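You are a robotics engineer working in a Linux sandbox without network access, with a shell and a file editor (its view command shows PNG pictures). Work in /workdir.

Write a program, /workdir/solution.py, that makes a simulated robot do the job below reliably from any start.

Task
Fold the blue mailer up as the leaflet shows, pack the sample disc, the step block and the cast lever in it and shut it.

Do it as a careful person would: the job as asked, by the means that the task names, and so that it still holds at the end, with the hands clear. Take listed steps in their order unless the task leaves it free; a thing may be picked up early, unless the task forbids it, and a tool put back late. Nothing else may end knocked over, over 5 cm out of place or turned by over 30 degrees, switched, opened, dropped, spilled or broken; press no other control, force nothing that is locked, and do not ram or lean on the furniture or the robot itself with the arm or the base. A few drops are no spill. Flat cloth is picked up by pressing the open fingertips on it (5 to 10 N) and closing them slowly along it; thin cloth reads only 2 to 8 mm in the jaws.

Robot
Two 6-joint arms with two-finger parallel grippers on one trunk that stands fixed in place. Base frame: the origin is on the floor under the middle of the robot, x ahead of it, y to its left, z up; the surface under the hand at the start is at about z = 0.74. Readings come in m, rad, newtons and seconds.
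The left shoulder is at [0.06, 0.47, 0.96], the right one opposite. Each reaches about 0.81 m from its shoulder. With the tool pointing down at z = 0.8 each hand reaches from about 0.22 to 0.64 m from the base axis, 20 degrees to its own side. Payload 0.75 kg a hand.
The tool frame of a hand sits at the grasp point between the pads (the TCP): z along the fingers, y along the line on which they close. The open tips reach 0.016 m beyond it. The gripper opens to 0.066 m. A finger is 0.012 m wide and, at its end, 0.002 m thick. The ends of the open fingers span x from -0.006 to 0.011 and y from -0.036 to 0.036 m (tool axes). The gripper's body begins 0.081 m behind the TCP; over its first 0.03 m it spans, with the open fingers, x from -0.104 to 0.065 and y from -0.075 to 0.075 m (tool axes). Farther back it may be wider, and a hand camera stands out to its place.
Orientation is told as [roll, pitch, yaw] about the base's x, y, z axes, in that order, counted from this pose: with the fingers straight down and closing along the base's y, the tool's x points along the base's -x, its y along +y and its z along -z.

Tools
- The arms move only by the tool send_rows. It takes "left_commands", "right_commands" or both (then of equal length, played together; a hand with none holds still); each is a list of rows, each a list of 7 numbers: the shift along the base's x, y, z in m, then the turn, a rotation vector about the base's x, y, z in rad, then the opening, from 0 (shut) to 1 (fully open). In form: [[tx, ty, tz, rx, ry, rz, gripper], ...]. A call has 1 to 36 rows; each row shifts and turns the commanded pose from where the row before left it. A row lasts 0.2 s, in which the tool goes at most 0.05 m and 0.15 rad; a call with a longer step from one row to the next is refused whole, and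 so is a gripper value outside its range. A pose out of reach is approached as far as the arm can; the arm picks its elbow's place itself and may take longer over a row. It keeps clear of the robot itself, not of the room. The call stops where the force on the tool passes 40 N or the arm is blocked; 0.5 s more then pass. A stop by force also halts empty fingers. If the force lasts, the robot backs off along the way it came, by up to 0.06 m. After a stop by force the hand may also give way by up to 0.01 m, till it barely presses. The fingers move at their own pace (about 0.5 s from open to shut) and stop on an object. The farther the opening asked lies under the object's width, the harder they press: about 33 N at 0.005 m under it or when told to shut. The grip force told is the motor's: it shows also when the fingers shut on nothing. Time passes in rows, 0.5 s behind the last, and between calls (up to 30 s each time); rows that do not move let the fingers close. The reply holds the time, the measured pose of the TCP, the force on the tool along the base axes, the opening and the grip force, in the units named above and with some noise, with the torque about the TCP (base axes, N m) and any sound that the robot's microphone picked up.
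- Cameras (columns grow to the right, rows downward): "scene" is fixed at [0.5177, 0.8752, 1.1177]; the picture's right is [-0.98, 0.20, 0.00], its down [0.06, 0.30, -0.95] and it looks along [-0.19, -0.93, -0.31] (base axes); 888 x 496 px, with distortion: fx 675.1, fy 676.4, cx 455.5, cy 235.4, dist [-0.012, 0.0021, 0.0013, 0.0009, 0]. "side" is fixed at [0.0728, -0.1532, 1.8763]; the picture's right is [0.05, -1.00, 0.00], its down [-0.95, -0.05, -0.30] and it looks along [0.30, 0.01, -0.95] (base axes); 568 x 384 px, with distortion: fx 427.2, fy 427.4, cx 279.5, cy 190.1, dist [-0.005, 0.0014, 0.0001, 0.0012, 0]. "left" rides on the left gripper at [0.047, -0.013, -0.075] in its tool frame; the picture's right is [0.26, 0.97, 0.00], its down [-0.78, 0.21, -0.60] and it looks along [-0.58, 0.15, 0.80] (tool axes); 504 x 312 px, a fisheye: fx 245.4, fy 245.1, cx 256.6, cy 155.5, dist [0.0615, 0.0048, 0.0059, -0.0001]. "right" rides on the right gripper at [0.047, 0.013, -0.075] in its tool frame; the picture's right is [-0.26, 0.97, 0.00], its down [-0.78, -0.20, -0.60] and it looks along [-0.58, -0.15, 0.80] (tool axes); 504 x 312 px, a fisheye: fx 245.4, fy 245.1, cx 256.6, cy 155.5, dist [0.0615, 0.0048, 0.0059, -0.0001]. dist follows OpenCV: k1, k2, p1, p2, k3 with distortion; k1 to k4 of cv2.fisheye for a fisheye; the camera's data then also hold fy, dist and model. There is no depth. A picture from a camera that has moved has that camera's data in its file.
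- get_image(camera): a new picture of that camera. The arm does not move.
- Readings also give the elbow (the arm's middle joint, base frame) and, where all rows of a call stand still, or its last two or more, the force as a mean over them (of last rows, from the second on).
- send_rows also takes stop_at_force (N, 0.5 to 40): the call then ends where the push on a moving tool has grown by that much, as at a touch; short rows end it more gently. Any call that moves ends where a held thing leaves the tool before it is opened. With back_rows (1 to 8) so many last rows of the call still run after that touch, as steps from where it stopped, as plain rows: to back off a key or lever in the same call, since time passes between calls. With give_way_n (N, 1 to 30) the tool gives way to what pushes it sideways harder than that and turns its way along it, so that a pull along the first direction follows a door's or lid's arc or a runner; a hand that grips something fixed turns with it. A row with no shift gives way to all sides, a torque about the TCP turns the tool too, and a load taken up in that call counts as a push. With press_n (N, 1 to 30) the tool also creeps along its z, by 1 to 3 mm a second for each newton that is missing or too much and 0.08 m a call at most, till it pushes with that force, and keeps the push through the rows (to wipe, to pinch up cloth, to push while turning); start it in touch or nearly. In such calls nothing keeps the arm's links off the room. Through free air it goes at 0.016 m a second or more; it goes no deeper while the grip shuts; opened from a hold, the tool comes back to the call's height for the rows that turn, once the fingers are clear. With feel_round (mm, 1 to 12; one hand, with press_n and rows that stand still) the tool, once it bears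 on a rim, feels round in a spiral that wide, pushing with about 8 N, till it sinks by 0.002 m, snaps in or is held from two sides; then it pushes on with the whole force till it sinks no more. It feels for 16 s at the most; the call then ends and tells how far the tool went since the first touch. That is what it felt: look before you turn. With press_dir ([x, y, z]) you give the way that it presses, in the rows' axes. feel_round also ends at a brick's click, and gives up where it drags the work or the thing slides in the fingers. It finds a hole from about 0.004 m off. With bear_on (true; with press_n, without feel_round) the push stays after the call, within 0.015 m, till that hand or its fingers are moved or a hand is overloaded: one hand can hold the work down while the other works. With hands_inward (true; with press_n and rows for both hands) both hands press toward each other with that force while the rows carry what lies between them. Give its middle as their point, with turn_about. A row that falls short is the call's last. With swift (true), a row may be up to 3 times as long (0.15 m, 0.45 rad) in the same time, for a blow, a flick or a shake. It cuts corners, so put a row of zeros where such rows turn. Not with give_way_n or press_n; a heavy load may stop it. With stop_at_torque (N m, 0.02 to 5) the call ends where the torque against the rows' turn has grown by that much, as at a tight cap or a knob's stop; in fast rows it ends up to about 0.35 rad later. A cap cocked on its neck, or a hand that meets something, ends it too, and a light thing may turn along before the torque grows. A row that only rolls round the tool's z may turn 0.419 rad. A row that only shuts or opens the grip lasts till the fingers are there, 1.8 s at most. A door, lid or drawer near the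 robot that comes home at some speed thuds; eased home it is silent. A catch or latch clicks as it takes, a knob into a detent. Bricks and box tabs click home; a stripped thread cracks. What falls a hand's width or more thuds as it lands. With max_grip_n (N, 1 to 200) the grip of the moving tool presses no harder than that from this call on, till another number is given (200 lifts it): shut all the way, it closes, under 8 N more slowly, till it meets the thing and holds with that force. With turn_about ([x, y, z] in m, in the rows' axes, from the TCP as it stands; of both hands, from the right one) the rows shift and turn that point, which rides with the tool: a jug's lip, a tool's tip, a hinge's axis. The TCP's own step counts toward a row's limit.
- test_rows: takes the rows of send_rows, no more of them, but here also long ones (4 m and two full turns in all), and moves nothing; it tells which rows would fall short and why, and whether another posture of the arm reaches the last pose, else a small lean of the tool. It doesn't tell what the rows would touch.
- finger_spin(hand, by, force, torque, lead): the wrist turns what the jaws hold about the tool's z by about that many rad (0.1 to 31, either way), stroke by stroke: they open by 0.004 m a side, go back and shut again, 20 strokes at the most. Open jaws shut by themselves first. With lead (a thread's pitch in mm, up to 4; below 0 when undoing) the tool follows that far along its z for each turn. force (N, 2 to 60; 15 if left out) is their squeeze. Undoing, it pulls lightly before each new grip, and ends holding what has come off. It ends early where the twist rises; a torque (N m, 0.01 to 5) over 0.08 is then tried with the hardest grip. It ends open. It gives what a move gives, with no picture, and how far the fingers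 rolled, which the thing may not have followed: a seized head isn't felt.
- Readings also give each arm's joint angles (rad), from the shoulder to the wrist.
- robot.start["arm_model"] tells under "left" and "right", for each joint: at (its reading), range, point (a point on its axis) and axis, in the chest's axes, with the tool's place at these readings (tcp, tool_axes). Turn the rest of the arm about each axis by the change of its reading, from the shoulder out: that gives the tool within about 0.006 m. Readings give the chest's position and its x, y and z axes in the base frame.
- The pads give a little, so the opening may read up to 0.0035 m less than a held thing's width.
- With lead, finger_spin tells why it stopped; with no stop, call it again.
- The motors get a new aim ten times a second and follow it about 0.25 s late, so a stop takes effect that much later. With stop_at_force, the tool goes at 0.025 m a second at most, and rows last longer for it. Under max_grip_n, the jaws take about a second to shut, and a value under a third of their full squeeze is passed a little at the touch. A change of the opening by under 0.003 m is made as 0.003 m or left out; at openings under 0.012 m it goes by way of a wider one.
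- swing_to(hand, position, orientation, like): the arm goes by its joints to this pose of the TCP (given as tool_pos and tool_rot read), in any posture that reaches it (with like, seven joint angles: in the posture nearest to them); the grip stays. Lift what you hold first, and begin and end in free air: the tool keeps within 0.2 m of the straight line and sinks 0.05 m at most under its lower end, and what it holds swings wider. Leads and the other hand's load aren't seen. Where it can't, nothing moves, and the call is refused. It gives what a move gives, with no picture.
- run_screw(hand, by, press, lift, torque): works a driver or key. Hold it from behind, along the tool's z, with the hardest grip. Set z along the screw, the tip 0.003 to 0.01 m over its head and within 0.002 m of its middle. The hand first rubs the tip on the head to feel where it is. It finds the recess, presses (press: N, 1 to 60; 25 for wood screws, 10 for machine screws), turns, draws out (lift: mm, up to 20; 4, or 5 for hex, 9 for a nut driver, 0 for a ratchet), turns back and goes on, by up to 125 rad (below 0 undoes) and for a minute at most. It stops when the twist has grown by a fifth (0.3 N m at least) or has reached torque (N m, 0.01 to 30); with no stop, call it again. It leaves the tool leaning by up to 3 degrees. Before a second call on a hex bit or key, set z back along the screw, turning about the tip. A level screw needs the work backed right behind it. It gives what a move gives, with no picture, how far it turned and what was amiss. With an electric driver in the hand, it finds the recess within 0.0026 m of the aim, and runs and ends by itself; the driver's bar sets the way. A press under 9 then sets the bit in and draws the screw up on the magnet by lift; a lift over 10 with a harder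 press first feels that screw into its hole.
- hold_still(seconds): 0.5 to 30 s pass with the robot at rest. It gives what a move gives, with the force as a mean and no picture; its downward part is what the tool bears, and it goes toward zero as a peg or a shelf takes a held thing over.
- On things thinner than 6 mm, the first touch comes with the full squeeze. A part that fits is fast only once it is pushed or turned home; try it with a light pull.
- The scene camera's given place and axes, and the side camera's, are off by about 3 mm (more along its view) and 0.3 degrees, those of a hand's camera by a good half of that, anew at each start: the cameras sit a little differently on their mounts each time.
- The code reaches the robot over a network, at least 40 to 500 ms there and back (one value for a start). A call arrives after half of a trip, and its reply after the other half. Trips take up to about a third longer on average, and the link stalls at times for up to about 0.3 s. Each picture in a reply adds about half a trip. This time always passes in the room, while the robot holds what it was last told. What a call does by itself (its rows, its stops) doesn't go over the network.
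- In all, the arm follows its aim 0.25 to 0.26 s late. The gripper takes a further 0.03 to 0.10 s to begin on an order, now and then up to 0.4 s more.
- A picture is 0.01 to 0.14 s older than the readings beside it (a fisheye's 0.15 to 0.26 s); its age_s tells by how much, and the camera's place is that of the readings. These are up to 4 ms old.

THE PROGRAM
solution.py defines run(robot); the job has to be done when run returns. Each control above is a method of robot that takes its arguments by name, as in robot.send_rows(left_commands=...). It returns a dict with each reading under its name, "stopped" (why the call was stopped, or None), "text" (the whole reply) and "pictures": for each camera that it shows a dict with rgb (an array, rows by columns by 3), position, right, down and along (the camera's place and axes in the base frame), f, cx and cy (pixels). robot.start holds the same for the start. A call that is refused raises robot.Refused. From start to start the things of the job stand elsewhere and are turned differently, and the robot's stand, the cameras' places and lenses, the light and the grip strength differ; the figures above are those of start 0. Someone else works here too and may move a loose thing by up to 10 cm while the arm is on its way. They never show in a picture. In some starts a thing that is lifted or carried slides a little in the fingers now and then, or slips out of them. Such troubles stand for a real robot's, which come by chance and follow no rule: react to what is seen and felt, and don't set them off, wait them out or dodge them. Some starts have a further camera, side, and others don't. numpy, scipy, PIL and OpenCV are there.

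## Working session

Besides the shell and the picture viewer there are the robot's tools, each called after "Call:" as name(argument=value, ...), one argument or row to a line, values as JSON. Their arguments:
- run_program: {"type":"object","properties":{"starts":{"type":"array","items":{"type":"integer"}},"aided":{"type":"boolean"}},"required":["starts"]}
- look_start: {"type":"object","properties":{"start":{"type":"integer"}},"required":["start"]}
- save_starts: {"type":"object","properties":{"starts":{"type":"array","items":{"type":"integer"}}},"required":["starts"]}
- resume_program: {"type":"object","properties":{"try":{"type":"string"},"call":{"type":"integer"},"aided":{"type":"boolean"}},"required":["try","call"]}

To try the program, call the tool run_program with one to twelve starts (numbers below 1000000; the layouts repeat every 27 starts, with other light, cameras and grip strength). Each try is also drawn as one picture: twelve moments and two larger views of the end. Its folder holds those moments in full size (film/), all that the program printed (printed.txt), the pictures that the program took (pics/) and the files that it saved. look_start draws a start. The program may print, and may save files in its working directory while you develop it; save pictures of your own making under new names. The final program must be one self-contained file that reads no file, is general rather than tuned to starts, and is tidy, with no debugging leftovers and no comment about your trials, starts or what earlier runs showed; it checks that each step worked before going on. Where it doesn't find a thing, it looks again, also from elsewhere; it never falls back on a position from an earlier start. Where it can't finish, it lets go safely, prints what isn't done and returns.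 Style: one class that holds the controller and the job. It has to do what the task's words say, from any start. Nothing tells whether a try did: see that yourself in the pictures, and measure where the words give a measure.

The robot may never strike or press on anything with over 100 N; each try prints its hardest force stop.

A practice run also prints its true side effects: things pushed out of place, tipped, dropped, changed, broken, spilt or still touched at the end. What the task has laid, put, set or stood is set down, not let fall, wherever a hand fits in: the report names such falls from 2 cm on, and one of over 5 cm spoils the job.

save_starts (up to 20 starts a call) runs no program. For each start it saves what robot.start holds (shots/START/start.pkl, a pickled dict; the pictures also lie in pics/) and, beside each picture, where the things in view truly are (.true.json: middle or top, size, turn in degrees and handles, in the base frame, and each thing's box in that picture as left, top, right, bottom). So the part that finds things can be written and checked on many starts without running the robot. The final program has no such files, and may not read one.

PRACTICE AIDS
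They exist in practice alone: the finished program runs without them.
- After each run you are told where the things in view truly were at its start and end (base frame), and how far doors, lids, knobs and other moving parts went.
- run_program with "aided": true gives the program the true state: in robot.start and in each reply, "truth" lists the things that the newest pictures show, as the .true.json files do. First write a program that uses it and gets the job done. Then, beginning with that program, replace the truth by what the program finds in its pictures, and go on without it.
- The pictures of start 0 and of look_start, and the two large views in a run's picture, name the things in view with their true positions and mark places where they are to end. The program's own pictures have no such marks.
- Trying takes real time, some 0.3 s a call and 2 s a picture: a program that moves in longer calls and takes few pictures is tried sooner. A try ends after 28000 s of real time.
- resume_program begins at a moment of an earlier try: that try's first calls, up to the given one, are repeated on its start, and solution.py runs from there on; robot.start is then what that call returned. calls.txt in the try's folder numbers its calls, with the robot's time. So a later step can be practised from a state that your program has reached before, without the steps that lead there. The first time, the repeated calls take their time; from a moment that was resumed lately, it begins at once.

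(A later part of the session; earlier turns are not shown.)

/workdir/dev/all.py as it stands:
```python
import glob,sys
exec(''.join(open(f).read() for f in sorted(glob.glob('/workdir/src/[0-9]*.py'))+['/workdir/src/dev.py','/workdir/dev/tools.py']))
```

```bash
cd /workdir; cat src/50_fold.py src/60_shut.py src/dev.py
```

```text
    # --------------------------------------------------------------------------- folding

    def until(self, done, complaint, action, *arguments):
        """Repeat an action until it has worked."""
        for _ in range(3):
            if done():
                return
            action(*arguments)
        if not done():
            raise Trouble(complaint)

    def spot(self, panel, u, v, angles=(), depth=0.0):
        """Box frame place of the blank's point (u, v), and its panel's axes, with some creases at other angles."""
        Rs, ts = panel_frames({**self.box, **dict(angles), "x": 0, "y": 0, "yaw": 0})
        R, t = Rs[NAMES.index(panel)], ts[NAMES.index(panel)]
        return R @ [u, v, depth] + t - UP * TABLE, R

    def lower_finger(self, pose):
        """The pose shifted so that the lower of the open fingertips is where their middle was."""
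        across = attitude(pose)[:, 1]
        return changed(pose, across * np.sign(across[2]) * (pose[6] / 2 + 1), force=pose[7:])

    def hold(self, hand, x, y, toward, tilt, spin, force=11.0, above=100.0):
        """Press the base on the table with the shut fingertips."""
        pose = self.room(hand, x, y, 12, toward, tilt, spin)
        self.go(hand, changed(pose, UP * above), pose)
        self.settle(hand)
        self.land(hand)
        self.go(hand, self.by(hand, 0, force=UP * -force))

    def lean(self, hand, toward, tilt, spin):
        """Lean the hand that holds the base about its fingertips."""
        self.go(hand, self.room(hand, *self.local(self.goal[hand]), toward, tilt, spin, 0, UP * self.goal[hand][9]))

    def push(self, hand, poses, **options):
        """Take a hand through poses while the other, which holds the base, braces against it."""
        held = self.goal[OTHER[hand]]
        braces = [changed(held, force=(*-0.6 * pose[7:9], held[9])) for pose in poses]
        return self.move({hand: poses, OTHER[hand]: braces}, **options)

    def pry(self, hand, panel, u, v, spin, bends, thrust):
        """Crease up panels that lie on the table, by the grip of one fingertip on the edge at (u, v)."""
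        out = np.cross(UP, PANELS[panel].axis)
        first = next(iter(bends))
        crease = self.spot(first, *np.where(out[:2], PANELS[first].point[:2], (u, v)))[0]

        def at(share, beyond=0.0, force=0.0):
            point = self.spot(panel, *(u, v) + out[:2] * beyond, {name: share * a for name, a in bends.items()})[0]
            along = unit(crease - point)
            lift = min(1.0, 0.3 + 3 * share) * 300 / np.linalg.norm(crease - point)
            force = force * along + (force > 0) * lift * np.cross(along, PANELS[panel].axis)
            return self.lower_finger(self.room(hand, *point, heading(-out), 35 - 8 * share, spin, JAWS, force))

        self.go(hand, changed(at(0, 5), UP * 70), changed(at(0, 5), UP * 5))
        self.settle(hand)
        self.land(hand)
        self.show(hand, 'table')  #D
        inward = turn(UP * self.box["yaw"]) @ -out
        way = unit(np.cross(UP, self.goal[hand][:3] - [60, 470 * SIDE[hand], 0]))
        way *= np.sign(way @ inward)
        self.go(hand, self.by(hand, 0, force=UP * -7), self.by(hand, way * 7 / (way @ inward), force=way * 7 - UP * 7), speed=25)
        self.show(hand, 'slid')  #D
        self.rebase(hand, way * 7 - UP * 7)
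        slip = self.goal[hand][:3] - at(0)[:3]
        print('   slip', turn(UP * -self.box["yaw"]) @ slip, at(.5,0,thrust)[7:])  #D
        poses = [self.by(hand, 0, force=inward * thrust - UP * 5)]
        poses += [changed(pose, slip, force=pose[7:]) for pose in (at(share, -1, thrust) for share in np.linspace(0, 1, 12) ** 1.3)]
        self.push(hand, poses, speed=100)
        self.show(hand, 'lift'); self.angles(); self.show(OTHER[hand])  #D
        self.push(hand, [changed(at(0.9, 25), slip), changed(at(0.3, 35), slip)])

    def release(self, *hands):
        """Lift the hands straight out of the mailer and take them home."""
        self.move({hand: [self.by(hand, UP * 8), self.by(hand, UP * max(20, TABLE + 130 - self.goal[hand][2]))] for hand in hands})
        self.go_home(*hands)

    def on_grip(self, hand, angle=90.0, up=0.0, opening=0.0, press=0.0, roll=0.0):
        """The jaws astride the wall that self.grip names; roll lifts the mailer's left side."""
        wall, along, lean, spin = self.grip
        if wall == "front":
            point = self.spot("front", -108, along, {"front": angle})[0]
        else:
            point = np.array([along, 95.0 * SIDE[wall], 40.0])
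        lean = np.add(lean, [90 - angle, roll])
        return self.room(hand, *turn([roll, 0, 0]) @ point + UP * up, heading(lean), np.linalg.norm(lean), spin,
                         opening, UP * -press)

    def take(self, hand, *grip):
        """Grip a wall from above and set it square."""
        self.grip = grip
        angle = self.box["front"] if grip[0] == "front" else 90.0
        self.go(hand, self.on_grip(hand, angle, 100, 45), self.on_grip(hand, angle, 42, 45))
        self.settle(hand)
        self.go(hand, self.on_grip(hand, angle, 0, 45))
        self.settle(hand)
        self.go(hand, self.on_grip(hand, angle), rest=2)
        self.go(hand, self.on_grip(hand))
        self.box["front"] = 90.0

    def leave(self, hand):
        self.go(hand, self.on_grip(hand), *[self.on_grip(hand, opening=40)] * 3, self.on_grip(hand, 90, 100, 40))

    def carry(self, hand, *places):
        """Slide the mailer by the gripped wall through places (x, y, yaw)."""
        angle = 76.0 if self.grip[0] == "front" else 90.0
        poses = [self.on_grip(hand, angle, 2)]
        for place in places:
            start = np.array([self.box[key] for key in PLACE])
            for share in np.linspace(0, 1, 2 + int(abs(place[2] - start[2]) / 12))[1:]:
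                self.box.update(zip(PLACE, start + share * (place - start)))
                poses.append(self.on_grip(hand, angle, 2))
        self.go(hand, *poses, self.on_grip(hand), speed=100)
        self.settle(hand)

    def on_wall(self, hand, wall, radius, v, angle, tilt=45.0, force=0.0, thrust=0.0):
        """The shut fingertips on the outside of the front or back wall."""
        e = 1 if wall == "back" else -1
        point, R = self.spot(wall, e * (61.5 + radius), v, {wall: angle}, -2.5)
        return self.room(hand, *np.maximum(point, [-np.inf, -np.inf, 4]), 90 + 90 * e, tilt, -90, 0,
                         R @ [-e * thrust, 0, force])

    def set_wall(self, hand, wall, v, angle):
        """Lay a wall nearly flat on the base and keep it there, so that it springs back to square."""
        at = lambda angle, tilt, force: self.on_wall(hand, wall, 62 if wall == "back" else 57, v, angle, tilt, force, 0.35 * force)
        self.push(hand, [at(a, 45, 3) for a in np.linspace(self.box[wall], 120, 5)] + [at(135, 38, 5), at(148, 35, 8)], speed=70)
        if wall == "back":
            holder = OTHER[hand]
            out = -attitude(self.goal[holder])[:, 2]
            self.go(holder, self.by(holder, out * 8), self.by(holder, out * 90), self.room(holder, -190, 0, 100, 0, 33, 180), speed=100)
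            self.show(hand); self.snap('scene', 'side'); self.angles('alone')  #D
        self.go(hand, at(angle, 35, 11), speed=70)
        self.call("hold_still", seconds=18)
        self.show(hand); self.show(OTHER[hand]); self.snap('scene', 'side'); self.angles('max')  #D
        self.go(hand, *[at(a, 45, 0) for a in (145, 130, 110, 90, 70, 50)], speed=90)

    def spatula(self, hand, point, toward, spin, force=(0, 0, 0)):
        """The open jaws leaning far over, with the lower fingertip at point."""
        return self.lower_finger(self.room(hand, *point[:2], max(point[2], 5), toward, 58, spin, JAWS, force))

    def raise_front_wall(self):
        self.hold("left", 20, 30, 180, 35, -90, 14)
        self.look()
        for v in (25, 35, 10, 25):
            self.pry("right", "front", -130.7, v, -90, {"front": 54}, 10)
            self.look({"front": 15})
            if self.box["front"] > 11:
                break
        else:
            raise Trouble("the front wall could not be lifted")
        self.go("right", self.by("right", 0, 0), rest=1)
        self.go("right", self.on_wall("right", "front", 95, 30, 5), self.on_wall("right", "front", 56, 30, self.box["front"] - 12))
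        self.set_wall("right", "front", 30, 156)
        self.go("left", self.by("left", 0, force=UP * -10))
        self.release(*HANDS)
        self.look({"front": 93, "left front ear": -15, "right front ear": -15})

    def raise_back_wall(self):
        def under_wing(angle, out=0.0, force=0.0):
            point, R = self.spot("right wing", 214 + 0.95 * out, -113 - 0.33 * out, {"back": angle, "lid": 0}, -3)
            return self.spatula("left", point, 161, -109, R @ UP * force)

        self.take("right", "front", 40, (0, 0), 90)
        self.go("left", changed(under_wing(0, 50), UP * 60), changed(under_wing(0, 45), UP * 6))
        self.settle("left")
        self.go("right", self.on_grip("right", 88, 42, roll=-8), speed=80)
        self.settle("right")
        self.go("left", under_wing(0))
        self.settle("left")
        self.go("right", self.on_grip("right", 90, 2), speed=60)
        self.settle("right")
        self.leave("right")
        self.hold("right", -15, 0, 0, 10, 180, 12, 60)
        self.look({"front": 85, "back": 2})
        self.push("left", [under_wing(a, 0, 1.5) for a in range(6, 97, 10)], speed=120)
        self.angles('pass 1')  #D
        self.push("left", [under_wing(a) for a in (80, 60, 40, 20)] + [under_wing(10, 70)])
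        self.go("right", self.by("right", UP * 8))
        self.hold("right", -38, 0, 0, 4, 180, 12, 0)
        self.look({"front": 80, "back": 34, "left front ear": -30, "right front ear": -30})
        start = self.box["back"] - 12
        at = lambda radius, angle, force=0.0: self.on_wall("left", "back", radius, 0, angle, 48, force)
        self.go("left", changed(under_wing(10, 140), 0, 0), at(300, start), at(236, start))
        self.push("left", [at(236, a, 0.5) for a in np.linspace(start, 90, 7)] + [at(140, 92), at(62, 92, 2)], speed=120)
        self.look({"back": 92})
        self.lean("right", 0, 33, 180)
        self.set_wall("left", "back", 0, 164)
        self.go("left", self.room("left", 200, 0, 60, 180, 45, -90))
        self.go_home(*HANDS)
        self.look({"front": 75, "back": 90, "lid": -22, "left back ear": -25, "right back ear": -25,
                   "left front ear": -17, "right front ear": -17}, 12)

    def fold_ear(self, hand, end):
        """Swing an ear well past square, so that it springs back to about square."""
        s, ear = SIDE[hand], f"{hand} {end} ear"

        def at(angle, force=0.0, shift=(0, 0, 0)):
            if end == "back":
                u, v, tilt = (np.interp(angle, (12, 70), ends) for ends in ((66.5, 85), (145, 136), (49, 55)))
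                point, R = self.spot(ear, u, v * s, {ear: angle, "back": 90}, np.interp(angle, (-35, -5), (-10, -5)))
                toward = np.interp(angle, (-35, -5, 12, 45, 150), (-98, -122, -122, -92, -64))
                lean = (toward * s, tilt, (toward - 90) * s)
            else:
                point, R = self.spot(ear, -102, 136 * s, {ear: angle}, np.interp(angle, (0, 70), (-12, -5)))
                lean = (np.interp(angle, (40, 150), (-90, -115)) * s, np.interp(angle, (0, 100), (12, 24)), 90 * s)
            return self.room(hand, *point + shift, *lean, 0, R @ UP * force)

        start = min(self.box[ear], 0) - 8
        behind = np.array([18.0, 0.0, 3.0] if end == "back" else [-16.0, 4.0 * s, 0.0])
        away = behind + ((8, 45 * s, 15) if end == "back" else (10, 15 * s, 45))
        self.go(hand, changed(at(start, 0, away + [0, 35 * s, 0]), UP * 70), at(start, 0, away), at(start, 0, behind))
        self.settle(hand)
        self.show(hand, ear)  #D
        self.go(hand, *[at(angle, 2) for angle in np.linspace(start + 10, 156 if end == "back" else 148, 12)], speed=100)
        self.call("hold_still", seconds=8)
        self.show(hand, ear); self.show(OTHER[hand]); self.snap('scene'); self.angles('max')  #D
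        self.go(hand, *[at(angle) for angle in (120, 90, 65)], at(65, 0, (0, 50 * s, 30)), at(65, 0, (0, 90 * s, 90)))
        self.go_home(hand)
        self.look({ear: 95})
        angle = ear_angle(self.box, ear, self.views)
        print('   ear angle', angle)  #D
        self.box[ear] = angle or scan_mailer({**self.box, ear: 0.0}, {ear: 10.0}, self.views)[ear]

    def break_side(self, hand):
        """Get under the side panels and swing them up once, which breaks the outer wall's crease."""
        s, holder, outer = SIDE[hand], OTHER[hand], f"{hand} outer"

        def under(angle, out=0.0, force=0.0):
            point, R = self.spot(f"{hand} inner", -8, (222 + out) * s, {outer: angle, f"{hand} top": 0, f"{hand} inner": 0}, -3)
            return self.spatula(hand, point, -90 * s, 180, R @ UP * force)

        self.go(hand, changed(under(0, 55), UP * 70), changed(under(0, 45), UP * 6))
        self.settle(hand)
        self.go(holder, self.on_grip(holder, 90, 20, roll=4.5 * s), speed=60)
        self.settle(holder)
        self.snap('scene'); self.angles('lifted')  #D
        self.go(hand, under(0))
        self.settle(hand)
        self.go(holder, self.on_grip(holder), self.on_grip(holder, press=7), speed=60)
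        self.look()
        self.go(hand, *[under(a, 0, 1.5) for a in np.linspace(8, 86, 8)], speed=120, rest=3)
        self.show(hand); self.snap('scene'); self.angles('max')  #D
        self.go(hand, *[under(a) for a in (70, 50, 30)], under(25, 50))
        self.look({outer: 40})

    def roll_side(self, hand):
        """Raise the outer wall, then fold the inner wall over the ears between the jaws until it clicks in."""
        s = SIDE[hand]

        def at(outer, roll, radius):
            angles = {f"{hand} outer": outer, f"{hand} top": min(roll, 90), f"{hand} inner": max(roll - 90, 0)}
            point, R = self.spot(f"{hand} inner", -14, (174.1 + radius) * s, angles, -2.0)
            across = 100.5 - s * point[1]
            tilt = np.interp(roll, (55, 90, 150), (55, 40, -5))
            opening = min(JAWS, across / cos(tilt)) if roll > 55 else JAWS if outer > 60 else max(point[2] - 25, 0)
            middle = point + min(opening, JAWS) / 2 * np.array([0, s * cos(tilt), -sin(tilt)])
            lean = np.array([10.0, -s * tilt])
            return self.room(hand, *middle, heading(lean), np.linalg.norm(lean), -5 * s * tilt / 55, min(opening, JAWS),
                             R @ UP * 2 * (roll < 60))

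        start = np.clip(self.box[f"{hand} outer"] - 16, 12, 40)
        self.go(hand, at(start, 0, 110), at(start, 0, 50))
        self.settle(hand)
        self.go(hand, *[at(a, 0, r) for a, r in zip(np.linspace(start, 90, 6), np.linspace(50, 42, 6))], speed=100)
        self.go(hand, *[at(90, a, np.interp(a, (90, 160), (42, 66))) for a in range(10, 161, 15)], speed=60)
        self.show(hand); self.snap('side'); self.angles('low')  #D
< truncated lines 266-274 >
...and), self.heard)  #D
            if "click" in self.heard:
                break
        self.go(hand, self.by(hand, 0, 30), rest=2)
        self.grip = (hand, -14, (10, 0), 0)
        self.rebase(hand, (0, 0, 0))
        self.go(hand, self.on_grip(hand, opening=30))
        self.box.update({f"{hand} outer": 90, f"{hand} top": 82, f"{hand} inner": 98, f"{hand} front ear": 90, f"{hand} back ear": 90})
        self.box.update(front=90.0, back=90.0)
        self.locked.append(hand)
        self.look()

    def fold_side(self, hand):
        """Fold one side's ears in and roll its wall over them, while the other hand holds the box."""
        holder = OTHER[hand]
        self.go(holder, self.on_grip(holder, press=7))
        self.look()
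        for end in ("front", "back"):
            self.until(lambda: self.box[f"{hand} {end} ear"] > 65, f"the {hand} {end} ear is not in", self.fold_ear, hand, end)
        self.mark('ears')  #D
        self.until(lambda: self.box[f"{hand} outer"] > 22, f"the {hand} side is not raised", self.break_side, hand)
        self.mark('broken')  #D
        grip = self.grip
        self.roll_side(hand)
        self.grip, grip = grip, self.grip
        self.leave(holder)
        self.go_home(holder)
        self.grip = grip

    def fold_sides(self):
        self.take("right", "front", 20, (0, 0), 90)
        self.carry("right", (370, 100, self.box["yaw"]), (370, 100, 20), (345, 15, -15))
        self.leave("right")
        self.look({"front": 85}, 10)
        self.take("right", "front", -62, (0, 14), 90)
        self.mark('B')  #D
        self.fold_side("left")
        self.mark('left side')  #D
        self.settle("left")
        self.go("left", self.on_grip("left"), rest=2)
        self.carry("left", (342, -20, 15))
        self.fold_side("right")
        self.mark('right side')  #D
        self.settle("right")
        self.go("right", self.on_grip("right"), rest=2)
        self.carry("right", (330, -50, 12))
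        self.leave("right")
        self.go_home("right")
        self.look()

    # --------------------------------------------------------------------------- shutting

    def on_tuck(self, hand, lid, tuck, slant, flip, aside=0.0, opening=0.0):
        """The jaws astride the tuck flap, slanting in from the hand's own side."""
        s = SIDE[hand]
        point, R = self.spot("tuck", 275, (aside - 15) * s, {"lid": lid, "tuck": tuck})
        along, across = R @ [-cos(slant), -s * sin(slant), 0], R[:, 2] * s * flip
        tool = turn(UP * self.box["yaw"]) @ np.c_[np.cross(across, along), across, along]
        return pose_of(hand, self.room(hand, *point)[:3], tool, opening)

    def take_tuck(self, hand, slant, flip):
        """Grip the tuck flap and stand the lid upright by it."""
        lid = 0.9 * self.box["lid"]
        at = lambda lid, aside, opening: self.on_tuck(hand, lid, -lid, slant, flip, aside, opening)
        self.go(hand, at(lid, 190, JAWS), at(lid, 125, JAWS))
        self.settle(hand, within=5)
        self.go(hand, at(lid, 70, JAWS), at(-3, 0, JAWS))
        self.settle(hand)
        self.go(hand, at(-3, 0, 0), rest=2)
        self.box["lid"] = -3.0
        self.show(hand, 'tuck held')  #D

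    def fold_wing(self, hand, gap=12.0):
        """Fold a wing flat on the lid between the jaws, while the other hand holds the lid."""
        s, holder, wing = SIDE[hand], OTHER[hand], f"{hand} wing"

        def at(angle, force=0.0, shift=(0, 0, 0), behind=12.0):
            point, R = self.spot(wing, 203, 131 * s, {wing: angle}, np.interp(angle, (0, 70), (-10, -2)))
            rear = self.spot("lid", 203, 0)[0][0] + behind
            opening = np.clip(rear - point[0], 0, JAWS)
            return self.room(hand, *point + shift + [opening / 2, 0, 0], np.interp(angle, (0, 70), (-102, -90)) * s, 68,
                             -90 * s, opening, R @ UP * force)

        self.take_tuck(holder, 30, 1)
        self.look({"lid": -8})
        start = min(self.box[wing], 0) - 8
        self.go(hand, at(start, 0, (25, 90 * s, 30)), at(start, 0, (15, 5 * s, 0)))
        self.settle(hand)
        self.go(hand, *[at(angle, 2) for angle in np.linspace(start + 10, 145, 10)], speed=100)
        self.show(hand, wing); self.show(holder); self.snap('scene'); self.angles('145')  #D
        self.go(hand, changed(at(168, 0, behind=2), 0, gap), rest=2)
        self.call("hold_still", seconds=3)
        self.show(hand, wing); self.show(holder); self.snap('scene'); self.angles('max')  #D
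        self.go(hand, *[at(angle) for angle in (140, 110, 85)], at(85, 0, (0, 40 * s, 10)), at(85, 0, (0, 110 * s, 40)))
        self.go(holder, *[self.on_tuck(holder, -3, 3, 30, 1, aside, JAWS) for aside in (0, 0, 190)])
        self.go_home(*HANDS)
        self.look({wing: 98, "lid": -16}, 12)

    def behind_wall(self, out=0.0, aside=0.0):
        return self.room("left", 64 + out, 48 + aside, 45, -132, 65, -90, 0)

    def fold_tuck(self):
        """Crease the tuck flap while the left hand backs the box."""
        self.go("left", self.behind_wall(45, 140), self.behind_wall(20, 20))
        self.settle("left")
        self.go("left", self.behind_wall(), speed=60)
        self.look()
        self.take_tuck("right", 15, -1)
        at = lambda tuck, aside=0.0, opening=0.0: self.on_tuck("right", -3 - 22 * tuck / 115, tuck, 15, -1, aside, opening)
        self.go("right", *[at(tuck) for tuck in np.linspace(15, 115, 8)], speed=100)
        self.call("hold_still", seconds=3)
        self.show('right'); self.snap('scene', 'side'); self.angles('max')  #D
        self.go("right", at(90), at(65), at(65, 0, 50), at(65, 0, 50))
        self.go("right", self.by("right", -60 * attitude(self.goal["right"])[:, 2]))
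        self.look({"lid": -14, "tuck": 61})

    def over_tuck(self, lid, tuck, lift=0.0, force=0.0):
        """The jaws astride the tuck flap's crease: the front fingertip on the flap, the rear one on the lid."""
        angles = {"lid": lid, "tuck": tuck}
        front = self.spot("tuck", 292, 20, angles, -HALF - lift)[0]
        rear, R = self.spot("lid", 210, 20, angles, -HALF)
        pitch = max(lid + tuck / 2 - 90, np.interp(tuck, (70, 110), (-5, -25)))
        across = np.array([cos(pitch), 0, sin(pitch)])
        opening = np.interp(tuck, (85, 108), (JAWS, min(JAWS, (rear - front) @ R[:, 2] / (across @ R[:, 2]))))
        lean = (pitch, np.interp(lid, (-10, 50), (34, 10)))
        return self.room("right", *front + across * opening / 2, heading(lean), np.hypot(*lean), 90, opening,
                         force * (R[:, 2] - R[:, 0]))

    def on_lid(self, lid, force=0.0, lift=0.0):
        """The open jaws upright, the rear fingertip on the lid and the other in front of the box."""
        point, R = self.spot("lid", 208, 20, {"lid": lid}, -HALF - lift)
        return self.room("right", *point - [JAWS / 2, 0, 0], 90, 10, 90, JAWS, R[:, 2] * force)

    def lower_lid(self):
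        lid, tuck = self.box["lid"], self.box["tuck"]
        self.go("right", changed(self.over_tuck(lid, tuck, 25), (0, -80, 0)), self.over_tuck(lid, tuck, 15))
        self.settle("right")
        for a, b in ((lid, tuck), (lid + 8, 92), (10, 112), (22, 116), (35, 120), (48, 120), (58, 120), (67, 116)):
            self.go("right", self.over_tuck(a, b, 0, 1.5), speed=80)
            self.show('right', (round(a), round(b))); self.snap('scene'); self.angles()  #D
            if self.pose("right")[2] - self.goal["right"][2] > 20:
                raise Trouble("the tuck flap did not go in")
        for a in (68, 80, 91):
            self.go("right", self.on_lid(a, 2), speed=80)
            self.show('right', a); self.snap('scene'); self.angles()  #D
        self.go("right", self.on_lid(91, 6))
        self.call("hold_still", seconds=10)
        self.show('right', a); self.snap('scene'); self.angles('pressed'); self.mark('pressed')  #D
        self.go("right", self.on_lid(91, 0, 20), self.on_lid(91, 0, 90), speed=60)
        self.go("left", self.behind_wall(25, 20), self.behind_wall(45, 140))
        self.go_home(*HANDS)
        self.look({"lid": 90, "tuck": 88})

    def shut(self):
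        for hand in ("right", "left"):
            self.fold_wing(hand)
        self.mark('wings')  #D
        self.fold_tuck()
        self.mark('tuck')  #D
        self.lower_lid()

    def run(self):
        for step in (self.survey, self.clear_table, self.place_blank, self.raise_front_wall, self.raise_back_wall,
                     self.fold_sides, self.pack_parts, self.shut):
            for tries in range(1, 6):
                try:
                    step()
                    break
                except Trouble as trouble:
                    print('TROUBLE', self.n, step.__name__, trouble)
                    if step != self.clear_table or tries == 5:
                        raise
                    self.let_go()
            self.mark(step.__name__)  #D

# ======================================================================== development only
import pickle, os, sys, time, re
np.set_printoptions(precision=1, suppress=True, linewidth=200)
def print(*a, _p=print, **k):
    if os.path.basename(sys.argv[0]) in ('d.py', 'a.py', 'b.py', 'c.py', '-', '-c'): return _p(*a, **k)
    with open('log.txt', 'a') as f: _p(*a, file=f)
DBG = []
TRUE = {'front': 'front wall', 'back': 'back wall', 'lid': 'lid', 'tuck': 'tuck flap'}
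for _h in HANDS:
    TRUE.update({f'{_h} {a}': f'{_h} {b}' for a, b in (('outer', 'outer wall'), ('top', 'wall top'), ('inner', 'inner wall'), ('back ear', 'back ear'), ('front ear', 'front ear'), ('wing', 'lid wing'))})
def short(k): return k if ' ' not in k else ''.join(w[0] for w in k.split()).upper()
def truebox(T, old=None, since=-1):
    m = T['blue mailer']; st = dict(old or dict.fromkeys(NAMES[1:], 0.)); st.update(x=m['centre'][0]*1000, y=m['centre'][1]*1000, yaw=wrap(m['yaw']+90.))
    for k, n in TRUE.items():
        if n in T and T[n].get('n', 0) >= since: st[k] = T[n]['now']
    return st
def boxtext(b): return re.sub(r'([LR])O=(89|9[01]) .T=[89]. .I=(9.|10.)( .BE=90)?( .FE=90)?', r'\1+', f"({b['x']:.0f},{b['y']:.0f},{b['yaw']:.1f}) " + ' '.join(f'{short(k)}={b[k]:.0f}' for k in NAMES[1:] if abs(b[k]) > 1.4))
class Dev(Job):
    def __init__(s, robot, resume=None):
        s.n = 0; s.truth = {}; s.log = {}; s.mem = {}; s.heard = ''; s.laden = False
        if resume:
            st = pickle.load(open(f'/workdir/runs/{resume[0]}/state.pkl', 'rb'))
            s.__dict__.update(pickle.loads(st[resume[1]])); s.robot = robot; s.log = {k: v for k, v in st.items() if k <= s.n}
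            s.goal = {h: np.r_[g, 0, 0, 0][:10] for h, g in s.goal.items()}
            old = {h: s.read(h)[0] for h in HANDS}; s.reading.update({k: v for k, v in robot.start.items() if k != 'pictures'}); s.note(robot.start)
            print('resumed; hands differ by', *[s.read(h)[0] - old[h] for h in HANDS])
        else:
            Job.__init__(s, robot); s.note(robot.start); s.cams = list(robot.start['pictures'])
    def note(s, r):
        for t in r.get('truth', []): s.truth[t['name'].replace('blue mailer ', '')] = dict(t, n=s.n)
        s.reading.pop('truth', None)
    def save(s):
        s.log[s.n] = pickle.dumps({k: v for k, v in s.__dict__.items() if k not in ('robot', 'log', 'views')}); pickle.dump(s.log, open('state.pkl', 'wb'))
    def call(s, name, **kw):
        r = Job.call(s, name, **kw); s.n += 1; s.note(r); s.save()
        if name != 'get_image':
            extra = [l for l in r['text'].split('\n') if not l.startswith(('t:', 'left_', 'right_', 'chest', 'left joints', 'right joints', 'stops so far', 'truth'))]
            if extra: print('   #', s.n, [e[:200] for e in extra])
        return r
    def picture(s, name):
        cam = Job.picture(s, name); cv2.imwrite(f'p{s.n:03d}_{name}.png', cam.rgb[..., ::-1])
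        pickle.dump(({k: v for k, v in vars(cam).items() if k in ('p', 'R', 'fisheye', 'f', 'c', 'k', 'name', 'hand')}, s.offsets, s.mounts, s.box, s.truth, s.reading), open(f'p{s.n:03d}_{name}.pkl', 'wb'))
        return cam
    def move(s, *a, **k):
        r = Job.move(s, *a, **k); s.save(); return r
    def mark(s, tag):
        s.save(); print('==== MARK', tag, s.n, 't', s.reading['t'])
    def snap(s, *names): return [s.picture(n) for n in names if n in s.cams]
    def logged(s, f, *a, **k):
        n = s.n; prior = dict(s.box)
        try: f(s, *a, **k)
        finally:
            if 'blue mailer' in s.truth:
                t = truebox(s.truth, s.box, n + 1); b = s.box
                d = f"d({b['x']-t['x']:.1f},{b['y']-t['y']:.1f},{wrap(b['yaw']-t['yaw']):.1f}) " + ' '.join(f'{short(k)}={t[k]:.0f}' for k in NAMES[1:] if abs(b[k] - t[k]) > 4.5)
            else: t = s.box; d = ''
            pickle.dump(({**prior, **(dict(a[0]) if a else {})}, dict(a[0]) if a else {}, a[1] if len(a) > 1 else 6, t, s.goal, sys._getframe(2).f_code.co_name, list(s.locked)), open(f'look{n + 1:03d}.pkl', 'wb'))
            print(f'{n + 1:3d} look', boxtext(s.box), f'[{s.fit.good} {s.fit.share:.2f} x{s.fits}]', d); s.save()
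    def look(s, *a): s.logged(Job.look, *a)
    def look_at_blank(s): s.logged(Job.look_at_blank)
    def cheat(s): s.box = truebox(s.truth, s.box)
    def show(s, h, tag=''):
        p = s.pose(h); print(f'{s.n:3d} {tag} {h[0]} at', s.local(p) if s.box else p[:3], 'err', turn(UP * -s.box['yaw']) @ (p - s.goal[h])[:3], 'F', turn(UP * -s.box['yaw']) @ -s.force(h), f'w {s.width(h):.1f}')
    def angles(s, tag=''):
        if 'blue mailer' in s.truth: print(f'{s.n:3d} {tag} TRUE', boxtext(truebox(s.truth, None, s.n - 1)), 'tilt', s.truth['blue mailer']['tilt'])
def qof(h,p,R):
    A=joint_axes(h,p,R); S,E,W=A[0][1],A[2][1],A[3][1]; n,f,m,z=A[1][0],A[3][0],A[4][0],A[5][0]; u=np.degrees(np.arccos((E-S)[2]/306))*np.sign((E-S)[:2]@(W-S)[:2])
    return np.array([heading(W-S),u,-np.degrees(np.arcsin(f[2]))-u,np.degrees(np.arctan2(np.cross(n,m)@f,n@m)),np.degrees(np.arccos(f@z)),np.degrees(np.arctan2(np.cross(m,R[:,1])@z,m@R[:,1]))])
def tabtext(j, h):
    if f'{h} inner wall' not in j.truth: return ''
    d = lambda a: np.array([cos(a), sin(a)]); o, t, i = [j.truth[f'{h} {k}']['now'] for k in ('outer wall', 'wall top', 'inner wall')]
    q = np.array([98.3, 1.4]) + 68.9 * d(o) + 6.9 * d(o + t) + 70 * d(o + t + i); return f'{o} {t} {i} tab {q[0]:.2f} {q[1]:.2f}'
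PART = {'disc': 'sample disc', 'block': 'step block', 'lever': 'cast lever'}
def trueparts(j):
    print('true parts', {k: (j.local([*np.array(t['centre'][:2]) * 1000, 0])[:2].round(0).tolist(), round(wrap(t['yaw'] - j.box['yaw'], 0, 180)), t['tilt']) for k, n in PART.items() for t in [j.truth.get(n)] if t})
def partstext(j, found):
    o = f'{j.n}'
    for k, (sc, x, y, a) in found.items():
        t = j.truth.get(PART[k]); o += f' | {k} {sc:.2f} ({x:.0f},{y:.0f},{a:.0f})' + (f" d({x-t['centre'][0]*1000:.0f},{y-t['centre'][1]*1000:.0f},{wrap(a-t['yaw'],0,180) if k!='disc' else 0:.0f})" if t else '')
    return o
```

```bash
cd /workdir; sed -n 245,290p src/50_fold.py; cat src/55_pack.py src/25_parts.py
```

```text
    def roll_side(self, hand):
        """Raise the outer wall, then fold the inner wall over the ears between the jaws until it clicks in."""
        s = SIDE[hand]

        def at(outer, roll, radius):
            angles = {f"{hand} outer": outer, f"{hand} top": min(roll, 90), f"{hand} inner": max(roll - 90, 0)}
            point, R = self.spot(f"{hand} inner", -14, (174.1 + radius) * s, angles, -2.0)
            across = 100.5 - s * point[1]
            tilt = np.interp(roll, (55, 90, 150), (55, 40, -5))
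            opening = min(JAWS, across / cos(tilt)) if roll > 55 else JAWS if outer > 60 else max(point[2] - 25, 0)
            middle = point + min(opening, JAWS) / 2 * np.array([0, s * cos(tilt), -sin(tilt)])
            lean = np.array([10.0, -s * tilt])
            return self.room(hand, *middle, heading(lean), np.linalg.norm(lean), -5 * s * tilt / 55, min(opening, JAWS),
                             R @ UP * 2 * (roll < 60))

        start = np.clip(self.box[f"{hand} outer"] - 16, 12, 40)
        self.go(hand, at(start, 0, 110), at(start, 0, 50))
        self.settle(hand)
        self.go(hand, *[at(a, 0, r) for a, r in zip(np.linspace(start, 90, 6), np.linspace(50, 42, 6))], speed=100)
        self.go(hand, *[at(90, a, np.interp(a, (90, 160), (42, 66))) for a in range(10, 161, 15)], speed=60)
        self.show(hand); self.snap('side'); self.angles('low')  #D
        self.go(hand, at(90, 180, 61), changed(at(90, 180, 61), 0, 0), speed=20, rest=4)
        self.show(hand); self.snap('side'); self.angles('shut')  #D
        self.heard = ""
        for push in (22, 30, 34):
            self.go(hand, self.by(hand, 0, 0), self.by(hand, 0, 0, UP * -push), rest=2)
            self.show(hand); self.snap('scene', 'side'); print(tabtext(self, hand))  #D
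            self.go(hand, self.by(hand, 0, 13, UP * -push), rest=2)
            self.go(hand, self.by(hand, 0, 14))
            self.show(hand); self.snap('scene', 'side'); print(tabtext(self, hand), self.heard)  #D
            if "click" in self.heard:
                break
        self.go(hand, self.by(hand, 0, 30), rest=2)
        self.grip = (hand, -14, (10, 0), 0)
        self.rebase(hand, (0, 0, 0))
        self.go(hand, self.on_grip(hand, opening=30))
        self.box.update({f"{hand} outer": 90, f"{hand} top": 82, f"{hand} inner": 98, f"{hand} front ear": 90, f"{hand} back ear": 90})
        self.box.update(front=90.0, back=90.0)
        self.locked.append(hand)
        self.look()

    def fold_side(self, hand):
        """Fold one side's ears in and roll its wall over them, while the other hand holds the box."""
        holder = OTHER[hand]
        self.go(holder, self.on_grip(holder, press=7))
        self.look()

    # ---------------------------------------------------------------------------- packing

    def find_parts(self):
        """Look over the table for the parts that are not packed, from more and more places until all are seen."""
        names, cams = [name for name in SLOTS if name not in self.packed], []

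        def on_table(points):
            outside = np.linalg.norm(points[..., :2] - [self.box["x"], self.box["y"]], axis=-1) > 70 * bool(self.locked)
            return outside & (points[..., 0] > 180) & (np.abs(points[..., 1]) < 570)

        for views in (((0, -10), (0, -50)), ((-20, 10), (-15, -90)), ((10, 25), (10, -30))):
            for lean, spin in views:
                self.move({hand: [hand_pose(300, 330 * s, 1000, lean, 0, spin * s, JAWS)] for hand, s in SIDE.items()}, rest=1)
                cams += [self.placed(self.picture(hand)) for hand in HANDS]
            found = search_parts(cams + [self.placed(self.picture("scene"))], names, on_table)
            print('found', partstext(self, found))  #D
            missing = [name for name in names if found[name][0] < 0.6]
            if not missing:
                self.parts.update({name: found[name][1:] for name in names})
                return
        raise Trouble(f"the {missing[0]} is not to be seen on the table")

    def spy(self, hand, name):
        """Measure a part's place from close by; where it is gone, search the table and tell so."""
        others = [place[:2] for other, place in self.parts.items() if other != name]

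        def near(points):
            distances = [np.linalg.norm(points[..., :2] - place, axis=-1) for place in [self.parts[name][:2]] + others]
            return (distances[0] < 110) & (np.min(distances[1:], 0) > 25)

        score, *place = search_parts([self.placed(self.picture(hand))], [name], near)[name]
        print('spy', partstext(self, {name: (score, *place)}))  #D
        if score > 0.65:
            self.parts[name] = tuple(place)
        else:
            self.find_parts()
        return score > 0.65

    def over_part(self, hand, place, height, opening, aslant=0.0):
        """The jaws across a part at place (x, y, heading of its length)."""
        x, y, axis = place
        lean = turn(UP * axis)[:2, :2] @ [-8.0, aslant]
        return unwound(hand, hand_pose(x, y, TABLE + height, *lean, axis, opening))

    def grasp_place(self, hand, name, x, y, axis):
        """The place with the heading that keeps the gripper's bulky side over the middle of the table."""
        arm = heading([x - 60, y - 470 * SIDE[hand]])
        return x, y, min(axis + np.arange(0, 360, 15 if name == "disc" else 180),
                         key=lambda a: abs(x + 106 * cos(a) - 400) + 20 * max(0, abs(wrap(a - arm)) - 155))

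    def draw_near(self, hand, name):
        """Slide a part that lies too far off to be gripped nearer, under the fingertips."""
        x, y, _ = self.parts[name]
        s, arm = SIDE[hand], heading([x - 60, y - 470 * SIDE[hand]])
        at = lambda x, y, height, opening=0.0, force=0.0: hand_pose(
            x, y, TABLE + height, 38 * cos(arm), 38 * sin(arm), arm, opening, UP * -force)
        self.go(hand, at(x - 55 * cos(arm), y - 55 * sin(arm), 90, JAWS), rest=1)
        if not self.spy(hand, name):
            return
        x, y, _ = self.parts[name]
        self.go(hand, at(x, y, 50), at(x, y, 25))
        self.settle(hand)
        self.land(hand)
        way = unit([460 - x, 370 * s - y])
        goal = (x, y) + way * (np.hypot(x - 60, y - 470 * s) - 530)
        height = self.goal[hand][2] - TABLE
        self.go(hand, at(x, y, height, 0, 7), at(*goal, height, 0, 7), speed=70)
        self.show(hand, 'drawn')  #D
        self.go(hand, at(*goal, 60), at(*goal, 90, JAWS))
        self.restart(hand, JAWS)
        self.parts[name] = (*goal, self.parts[name][2])

    def pick(self, name):
        """Grip a part and lift it off the table; gives the hand that holds it."""
        for _ in range(8):
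            x, y, _ = seen = self.parts[name]
            hand = "left" if y > -40 else "right"
            place = self.grasp_place(hand, name, *seen)
            view = changed(self.over_part(hand, place, 90, JAWS), turn(UP * place[2]) @ [-15, 0, 0])
            if arm_span(hand, view) > 595:
                self.draw_near(hand, name)
                continue
            self.go(hand, view, rest=1)
            if not self.spy(hand, name) or np.hypot(*np.subtract(self.parts[name], seen)[:2]) > 20:
                continue
            place = (*self.parts[name][:2], place[2] if name == "disc" else wrap(self.parts[name][2], place[2], 180))
            opening = JAWS if name == "disc" else 56.0
            self.go(hand, self.over_part(hand, place, 60, opening), self.over_part(hand, place, 28, opening))
            self.settle(hand)
            self.go(hand, self.over_part(hand, place, 3, opening), speed=80)
            self.go(hand, self.by(hand, 0, 0), rest=3)
            self.show(hand, name)  #D
            if abs(self.width(hand) - WIDTHS[name]) < 6:
                self.laden = True
                self.go(hand, self.by(hand, UP * 24), speed=100)
                return hand
            self.go(hand, *[self.by(hand, 0, JAWS)] * 3, self.by(hand, UP * 87, JAWS))
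        raise Trouble(f"the {name} could not be gripped")

    def set_down(self, hand):
        self.settle(hand)
        self.land(hand)
        self.show(hand, 'set')  #D
        self.laden = False
        self.go(hand, self.by(hand, 0, self.width(hand) + 9), rest=2)
        self.go(hand, self.by(hand, UP * 100))

    def park(self, name):
        """Put a part at the side of the table, clear of the folding."""
        hand = self.pick(name)
        others = [place[:2] for other, place in self.parts.items() if other != name]
        x = max((430, 330, 530), key=lambda x: min(110, *(np.hypot(x - a, 440 * SIDE[hand] - b) for a, b in others)))
        place = (x, 440 * SIDE[hand], 0.0)
        self.go(hand, self.over_part(hand, place, 27, 0), self.over_part(hand, place, 14, 0), speed=150)
        self.set_down(hand)
        self.parts[name] = place

    def over_slot(self, hand, name, height, opening=0.0, aside=0.0):
        """The jaws over a part's place in the box, or beside the box."""
        x, y = SLOTS[name]
        place = (*self.room(hand, x - 20 * aside, y + aside * (210 * SIDE[hand] - y), 0)[:2], self.box["yaw"] + 180)
        return self.over_part(hand, place, height, opening, -4 * np.sign(y))

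    def stow(self, name):
        hand = self.pick(name)
        self.go(hand, self.over_slot(hand, name, 27, 0, 1), speed=150)
        self.settle(hand)
        self.go(hand, self.over_slot(hand, name, 96, 0, 0.85), self.over_slot(hand, name, 96), self.over_slot(hand, name, 20), speed=150)
        self.set_down(hand)
        return hand

    def in_box(self, hand, name):
        """How well a picture from above shows the part in the box, from 0 to 1."""
        def inside(points):
            places = (points[..., :2] - [self.box["x"], self.box["y"]]) @ turn(UP * self.box["yaw"])[:2, :2]
            return (np.abs(places) < [52, 82]).all(-1)

        self.go(hand, self.over_slot(hand, name, 108, JAWS), rest=2)
        found = search_parts([self.placed(self.picture(hand))], self.packed + [name], inside)
        print('in box', partstext(self, found))  #D
        self.go(hand, self.over_slot(hand, name, 108, JAWS, 1))
        self.go_home(*HANDS)
        return found[name][0]

    def clear_table(self):
        self.find_parts()
        for name in sorted(SLOTS, key=lambda name: -abs(self.parts[name][1])):
            x, y, _ = self.parts[name]
            if abs(y) < 425 or x > 545:
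                self.park(name)
                self.go_home(*HANDS)

    def pack(self, name):
        """Put a part in the box, and see that it lies there."""
        try:
            hand = self.stow(name)
        except Trouble as trouble:
            print(f"packing the {name}: {trouble}")
            self.let_go()
            self.look()
            hand = "left" if SLOTS[name][1] >= 0 else "right"
            self.go(hand, self.over_slot(hand, name, 108, JAWS, 1))
        score = self.in_box(hand, name)
        if score < 0.55:
            try:
                self.find_parts()
                return
            except Trouble:
                if score < 0.3:
                    raise
        self.packed.append(name)
        self.parts[name] = (self.box["x"], self.box["y"], 0.0)
        self.look()
        trueparts(self)  #D

    def pack_parts(self):
        for name in SLOTS:
            self.until(lambda: name in self.packed, f"the {name} is not in the box", self.pack, name)

# --------------------------------------------------------------------------------- parts

OUTLINES = {"disc": [(25 * cos(a), 25 * sin(a)) for a in range(0, 360, 15)],
            "block": [(-41, -15), (41, -15), (41, 15), (-41, 15)],
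            "lever": [(-36, -11), (-31, -17.5), (31, -13), (36, -8), (36, 8), (31, 13), (-31, 17.5), (-36, 11)]}


def part_votes(cam, pixels):
    """At the pixels: 1 for a grey part or its yellow label, -1 for table or card, 0 for the dark robot."""
    seen, lit = sample(cam.warmth, pixels, 9), cam.light > 0.45 * np.percentile(cam.light, 90)
    bright = seen[sample(lit.astype(np.float32), pixels, 0) > 0.9]
    table = max(np.arange(0.045, 0.16, 0.004),
                key=lambda level: (abs(bright - level) < 0.012).sum() + 0.2 * (abs(seen - level + 0.29) < 0.02).sum())
    warmth, square = cam.warmth - table, np.ones((3, 3))
    grey = (-0.16 < warmth) & (warmth < -0.045)
    dark = cv2.dilate((grey & ~lit).astype(np.uint8), square)
    label = cv2.dilate((warmth > 0.08).astype(np.uint8), square, iterations=2)
    return sample(np.where(dark, 0, np.where(grey | label, 1, -1)).astype(np.float32), pixels, 0)


def search_parts(cams, names, wanted, step=2):
    """Fit the parts to a top view of the table where wanted(points) holds: name -> (score, x, y, heading of its length)."""
    total, weight, size = 0, 1e-6, 56 // step
    for cam in cams:
        points, pixels = table_map(cam, TABLE + 9, step)
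        votes = part_votes(cam, pixels)
        trust = ((cam.p[2] - TABLE) * 100 / ((points - cam.p) ** 2).sum(-1)) ** 2
        total, weight = total + votes * trust, weight + abs(votes) * trust
    view = cv2.copyMakeBorder((total / weight).astype(np.float32), *[size] * 4, cv2.BORDER_CONSTANT, value=0)
    scores, axes, allowed = {}, {}, wanted(points)
    for name in names:
        headings, maps = np.arange(0, {"disc": 1, "block": 180, "lever": 360}[name], 5), []
        for axis in headings:
            corners = (np.array(OUTLINES[name]) @ turn(UP * axis)[:2, :2].T)[:, ::-1] / step + size
            inside = cv2.fillConvexPoly(np.zeros((2 * size + 1,) * 2, np.float32), np.round(corners * 16).astype(np.int32), 1, shift=4)
            ring = inside - cv2.dilate(inside, cv2.getStructuringElement(cv2.MORPH_ELLIPSE, (24 // step + 1,) * 2))
            a, b = (cv2.matchTemplate(view, shape / abs(shape).sum(), cv2.TM_CCORR) for shape in (inside, ring))
            maps.append(np.maximum(a, 0) * np.maximum(b, 0) * allowed)
        scores[name], axes[name] = np.sqrt(np.max(maps, 0)), headings[np.argmax(maps, 0)]

    def assign(order):
        found, free = {}, np.ones(points.shape[:2])
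        for name in order:
            at = np.unravel_index((scores[name] * free).argmax(), free.shape)
            found[name] = (float(scores[name][at]), *points[at][:2], float(axes[name][at]))
            free *= np.linalg.norm(points - points[at], axis=-1) > 28
        return found

    DBG[:] = [view[size:-size, size:-size]]  #D
    return max(map(assign, permutations(names)), key=lambda found: sum(place[0] ** 2 for place in found.values()))
```

```bash
cd /workdir; cat dev/lk.py; cat dev/ed.py; cat full.sh mk.sh l.sh; ls dev; ls runs | tail -20; ls start0 start0/pics
```

```text
exec(open('/workdir/dev/all.py').read())
def looks(run):
    for f in sorted(glob.glob(f'/workdir/runs/{run}/look*.pkl')):
        n=int(f[-7:-4]); prior,expected,astray,true,goals,caller=pickle.load(open(f,'rb'))[:6]
        cams=[]
        for k in range(4):
            g=glob.glob(f'/workdir/runs/{run}/p{n+k:03d}_*.pkl')
            if g and not g[0].endswith('side.pkl') and len(cams)<3:
                j,cam=loadp(g[0]); cams.append(cam)
        yield n,j,cams,prior,expected,astray,true,caller
def diff(a,b,lim=2.5): return f"d({a['x']-b['x']:.1f},{a['y']-b['y']:.1f},{wrap(a['yaw']-b['yaw']):.1f}) "+' '.join(f'{short(k)}{a[k]-b[k]:+.0f}' for k in NAMES[1:] if abs(a[k]-b[k])>lim)
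def sub(p,a,b,n=1):
    p='/workdir/src/'+p; s=open(p).read(); assert a in s,(p,a); open(p,'w').write(s.replace(a,b,n))
def between(p,a,b,new):
    p='/workdir/src/'+p; s=open(p).read(); i=s.index(a); k=s.index(b,i) if b else len(s); open(p,'w').write(s[:i]+new+s[k:])
#!/bin/bash
/workdir/mk.sh <<'EOF'
def run(robot):
    j=Dev(robot)
    try: j.run()
    except Trouble as t: print('GAVE UP',t)
    except Exception:
        import traceback; print(traceback.format_exc())
EOF
#!/bin/bash
cat /workdir/src/[0-9]*.py /workdir/src/dev.py - > /workdir/solution.py
python3 -m py_compile /workdir/solution.py
#!/bin/bash
# l.sh run_start from-pattern [lines]
cut -c1-200 /workdir/runs/$1/log.txt | sed -E "s/ tilt 0$//; s/\(the readings are from after the stop\); the commanded pose is now the measured one//; s/ +/ /g; s/\[ /[/g" | awk -v p="${2:-.}" 'f||$0~p{f=1;print}' | grep -v "^GAVE UP" | head -${3:-200}
all.py
avg.npy
avg.py
cal.pkl
ed.py
g.py
lib.py
lk.py
model.py
tools.py
067_start20
068_start20
069_start20
070_start20
071_start20
072_start0
072_start5
073_start0
074_start0
075_start0
076_start0
077_start0
078_start0
078_start17
078_start20
078_start5
079_start0
079_start17
079_start20
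079_start5
start0:
pics

start0/pics:
000_left.json
000_left.png
000_right.json
000_right.png
000_scene.json
000_scene.png
000_side.json
000_side.png
```

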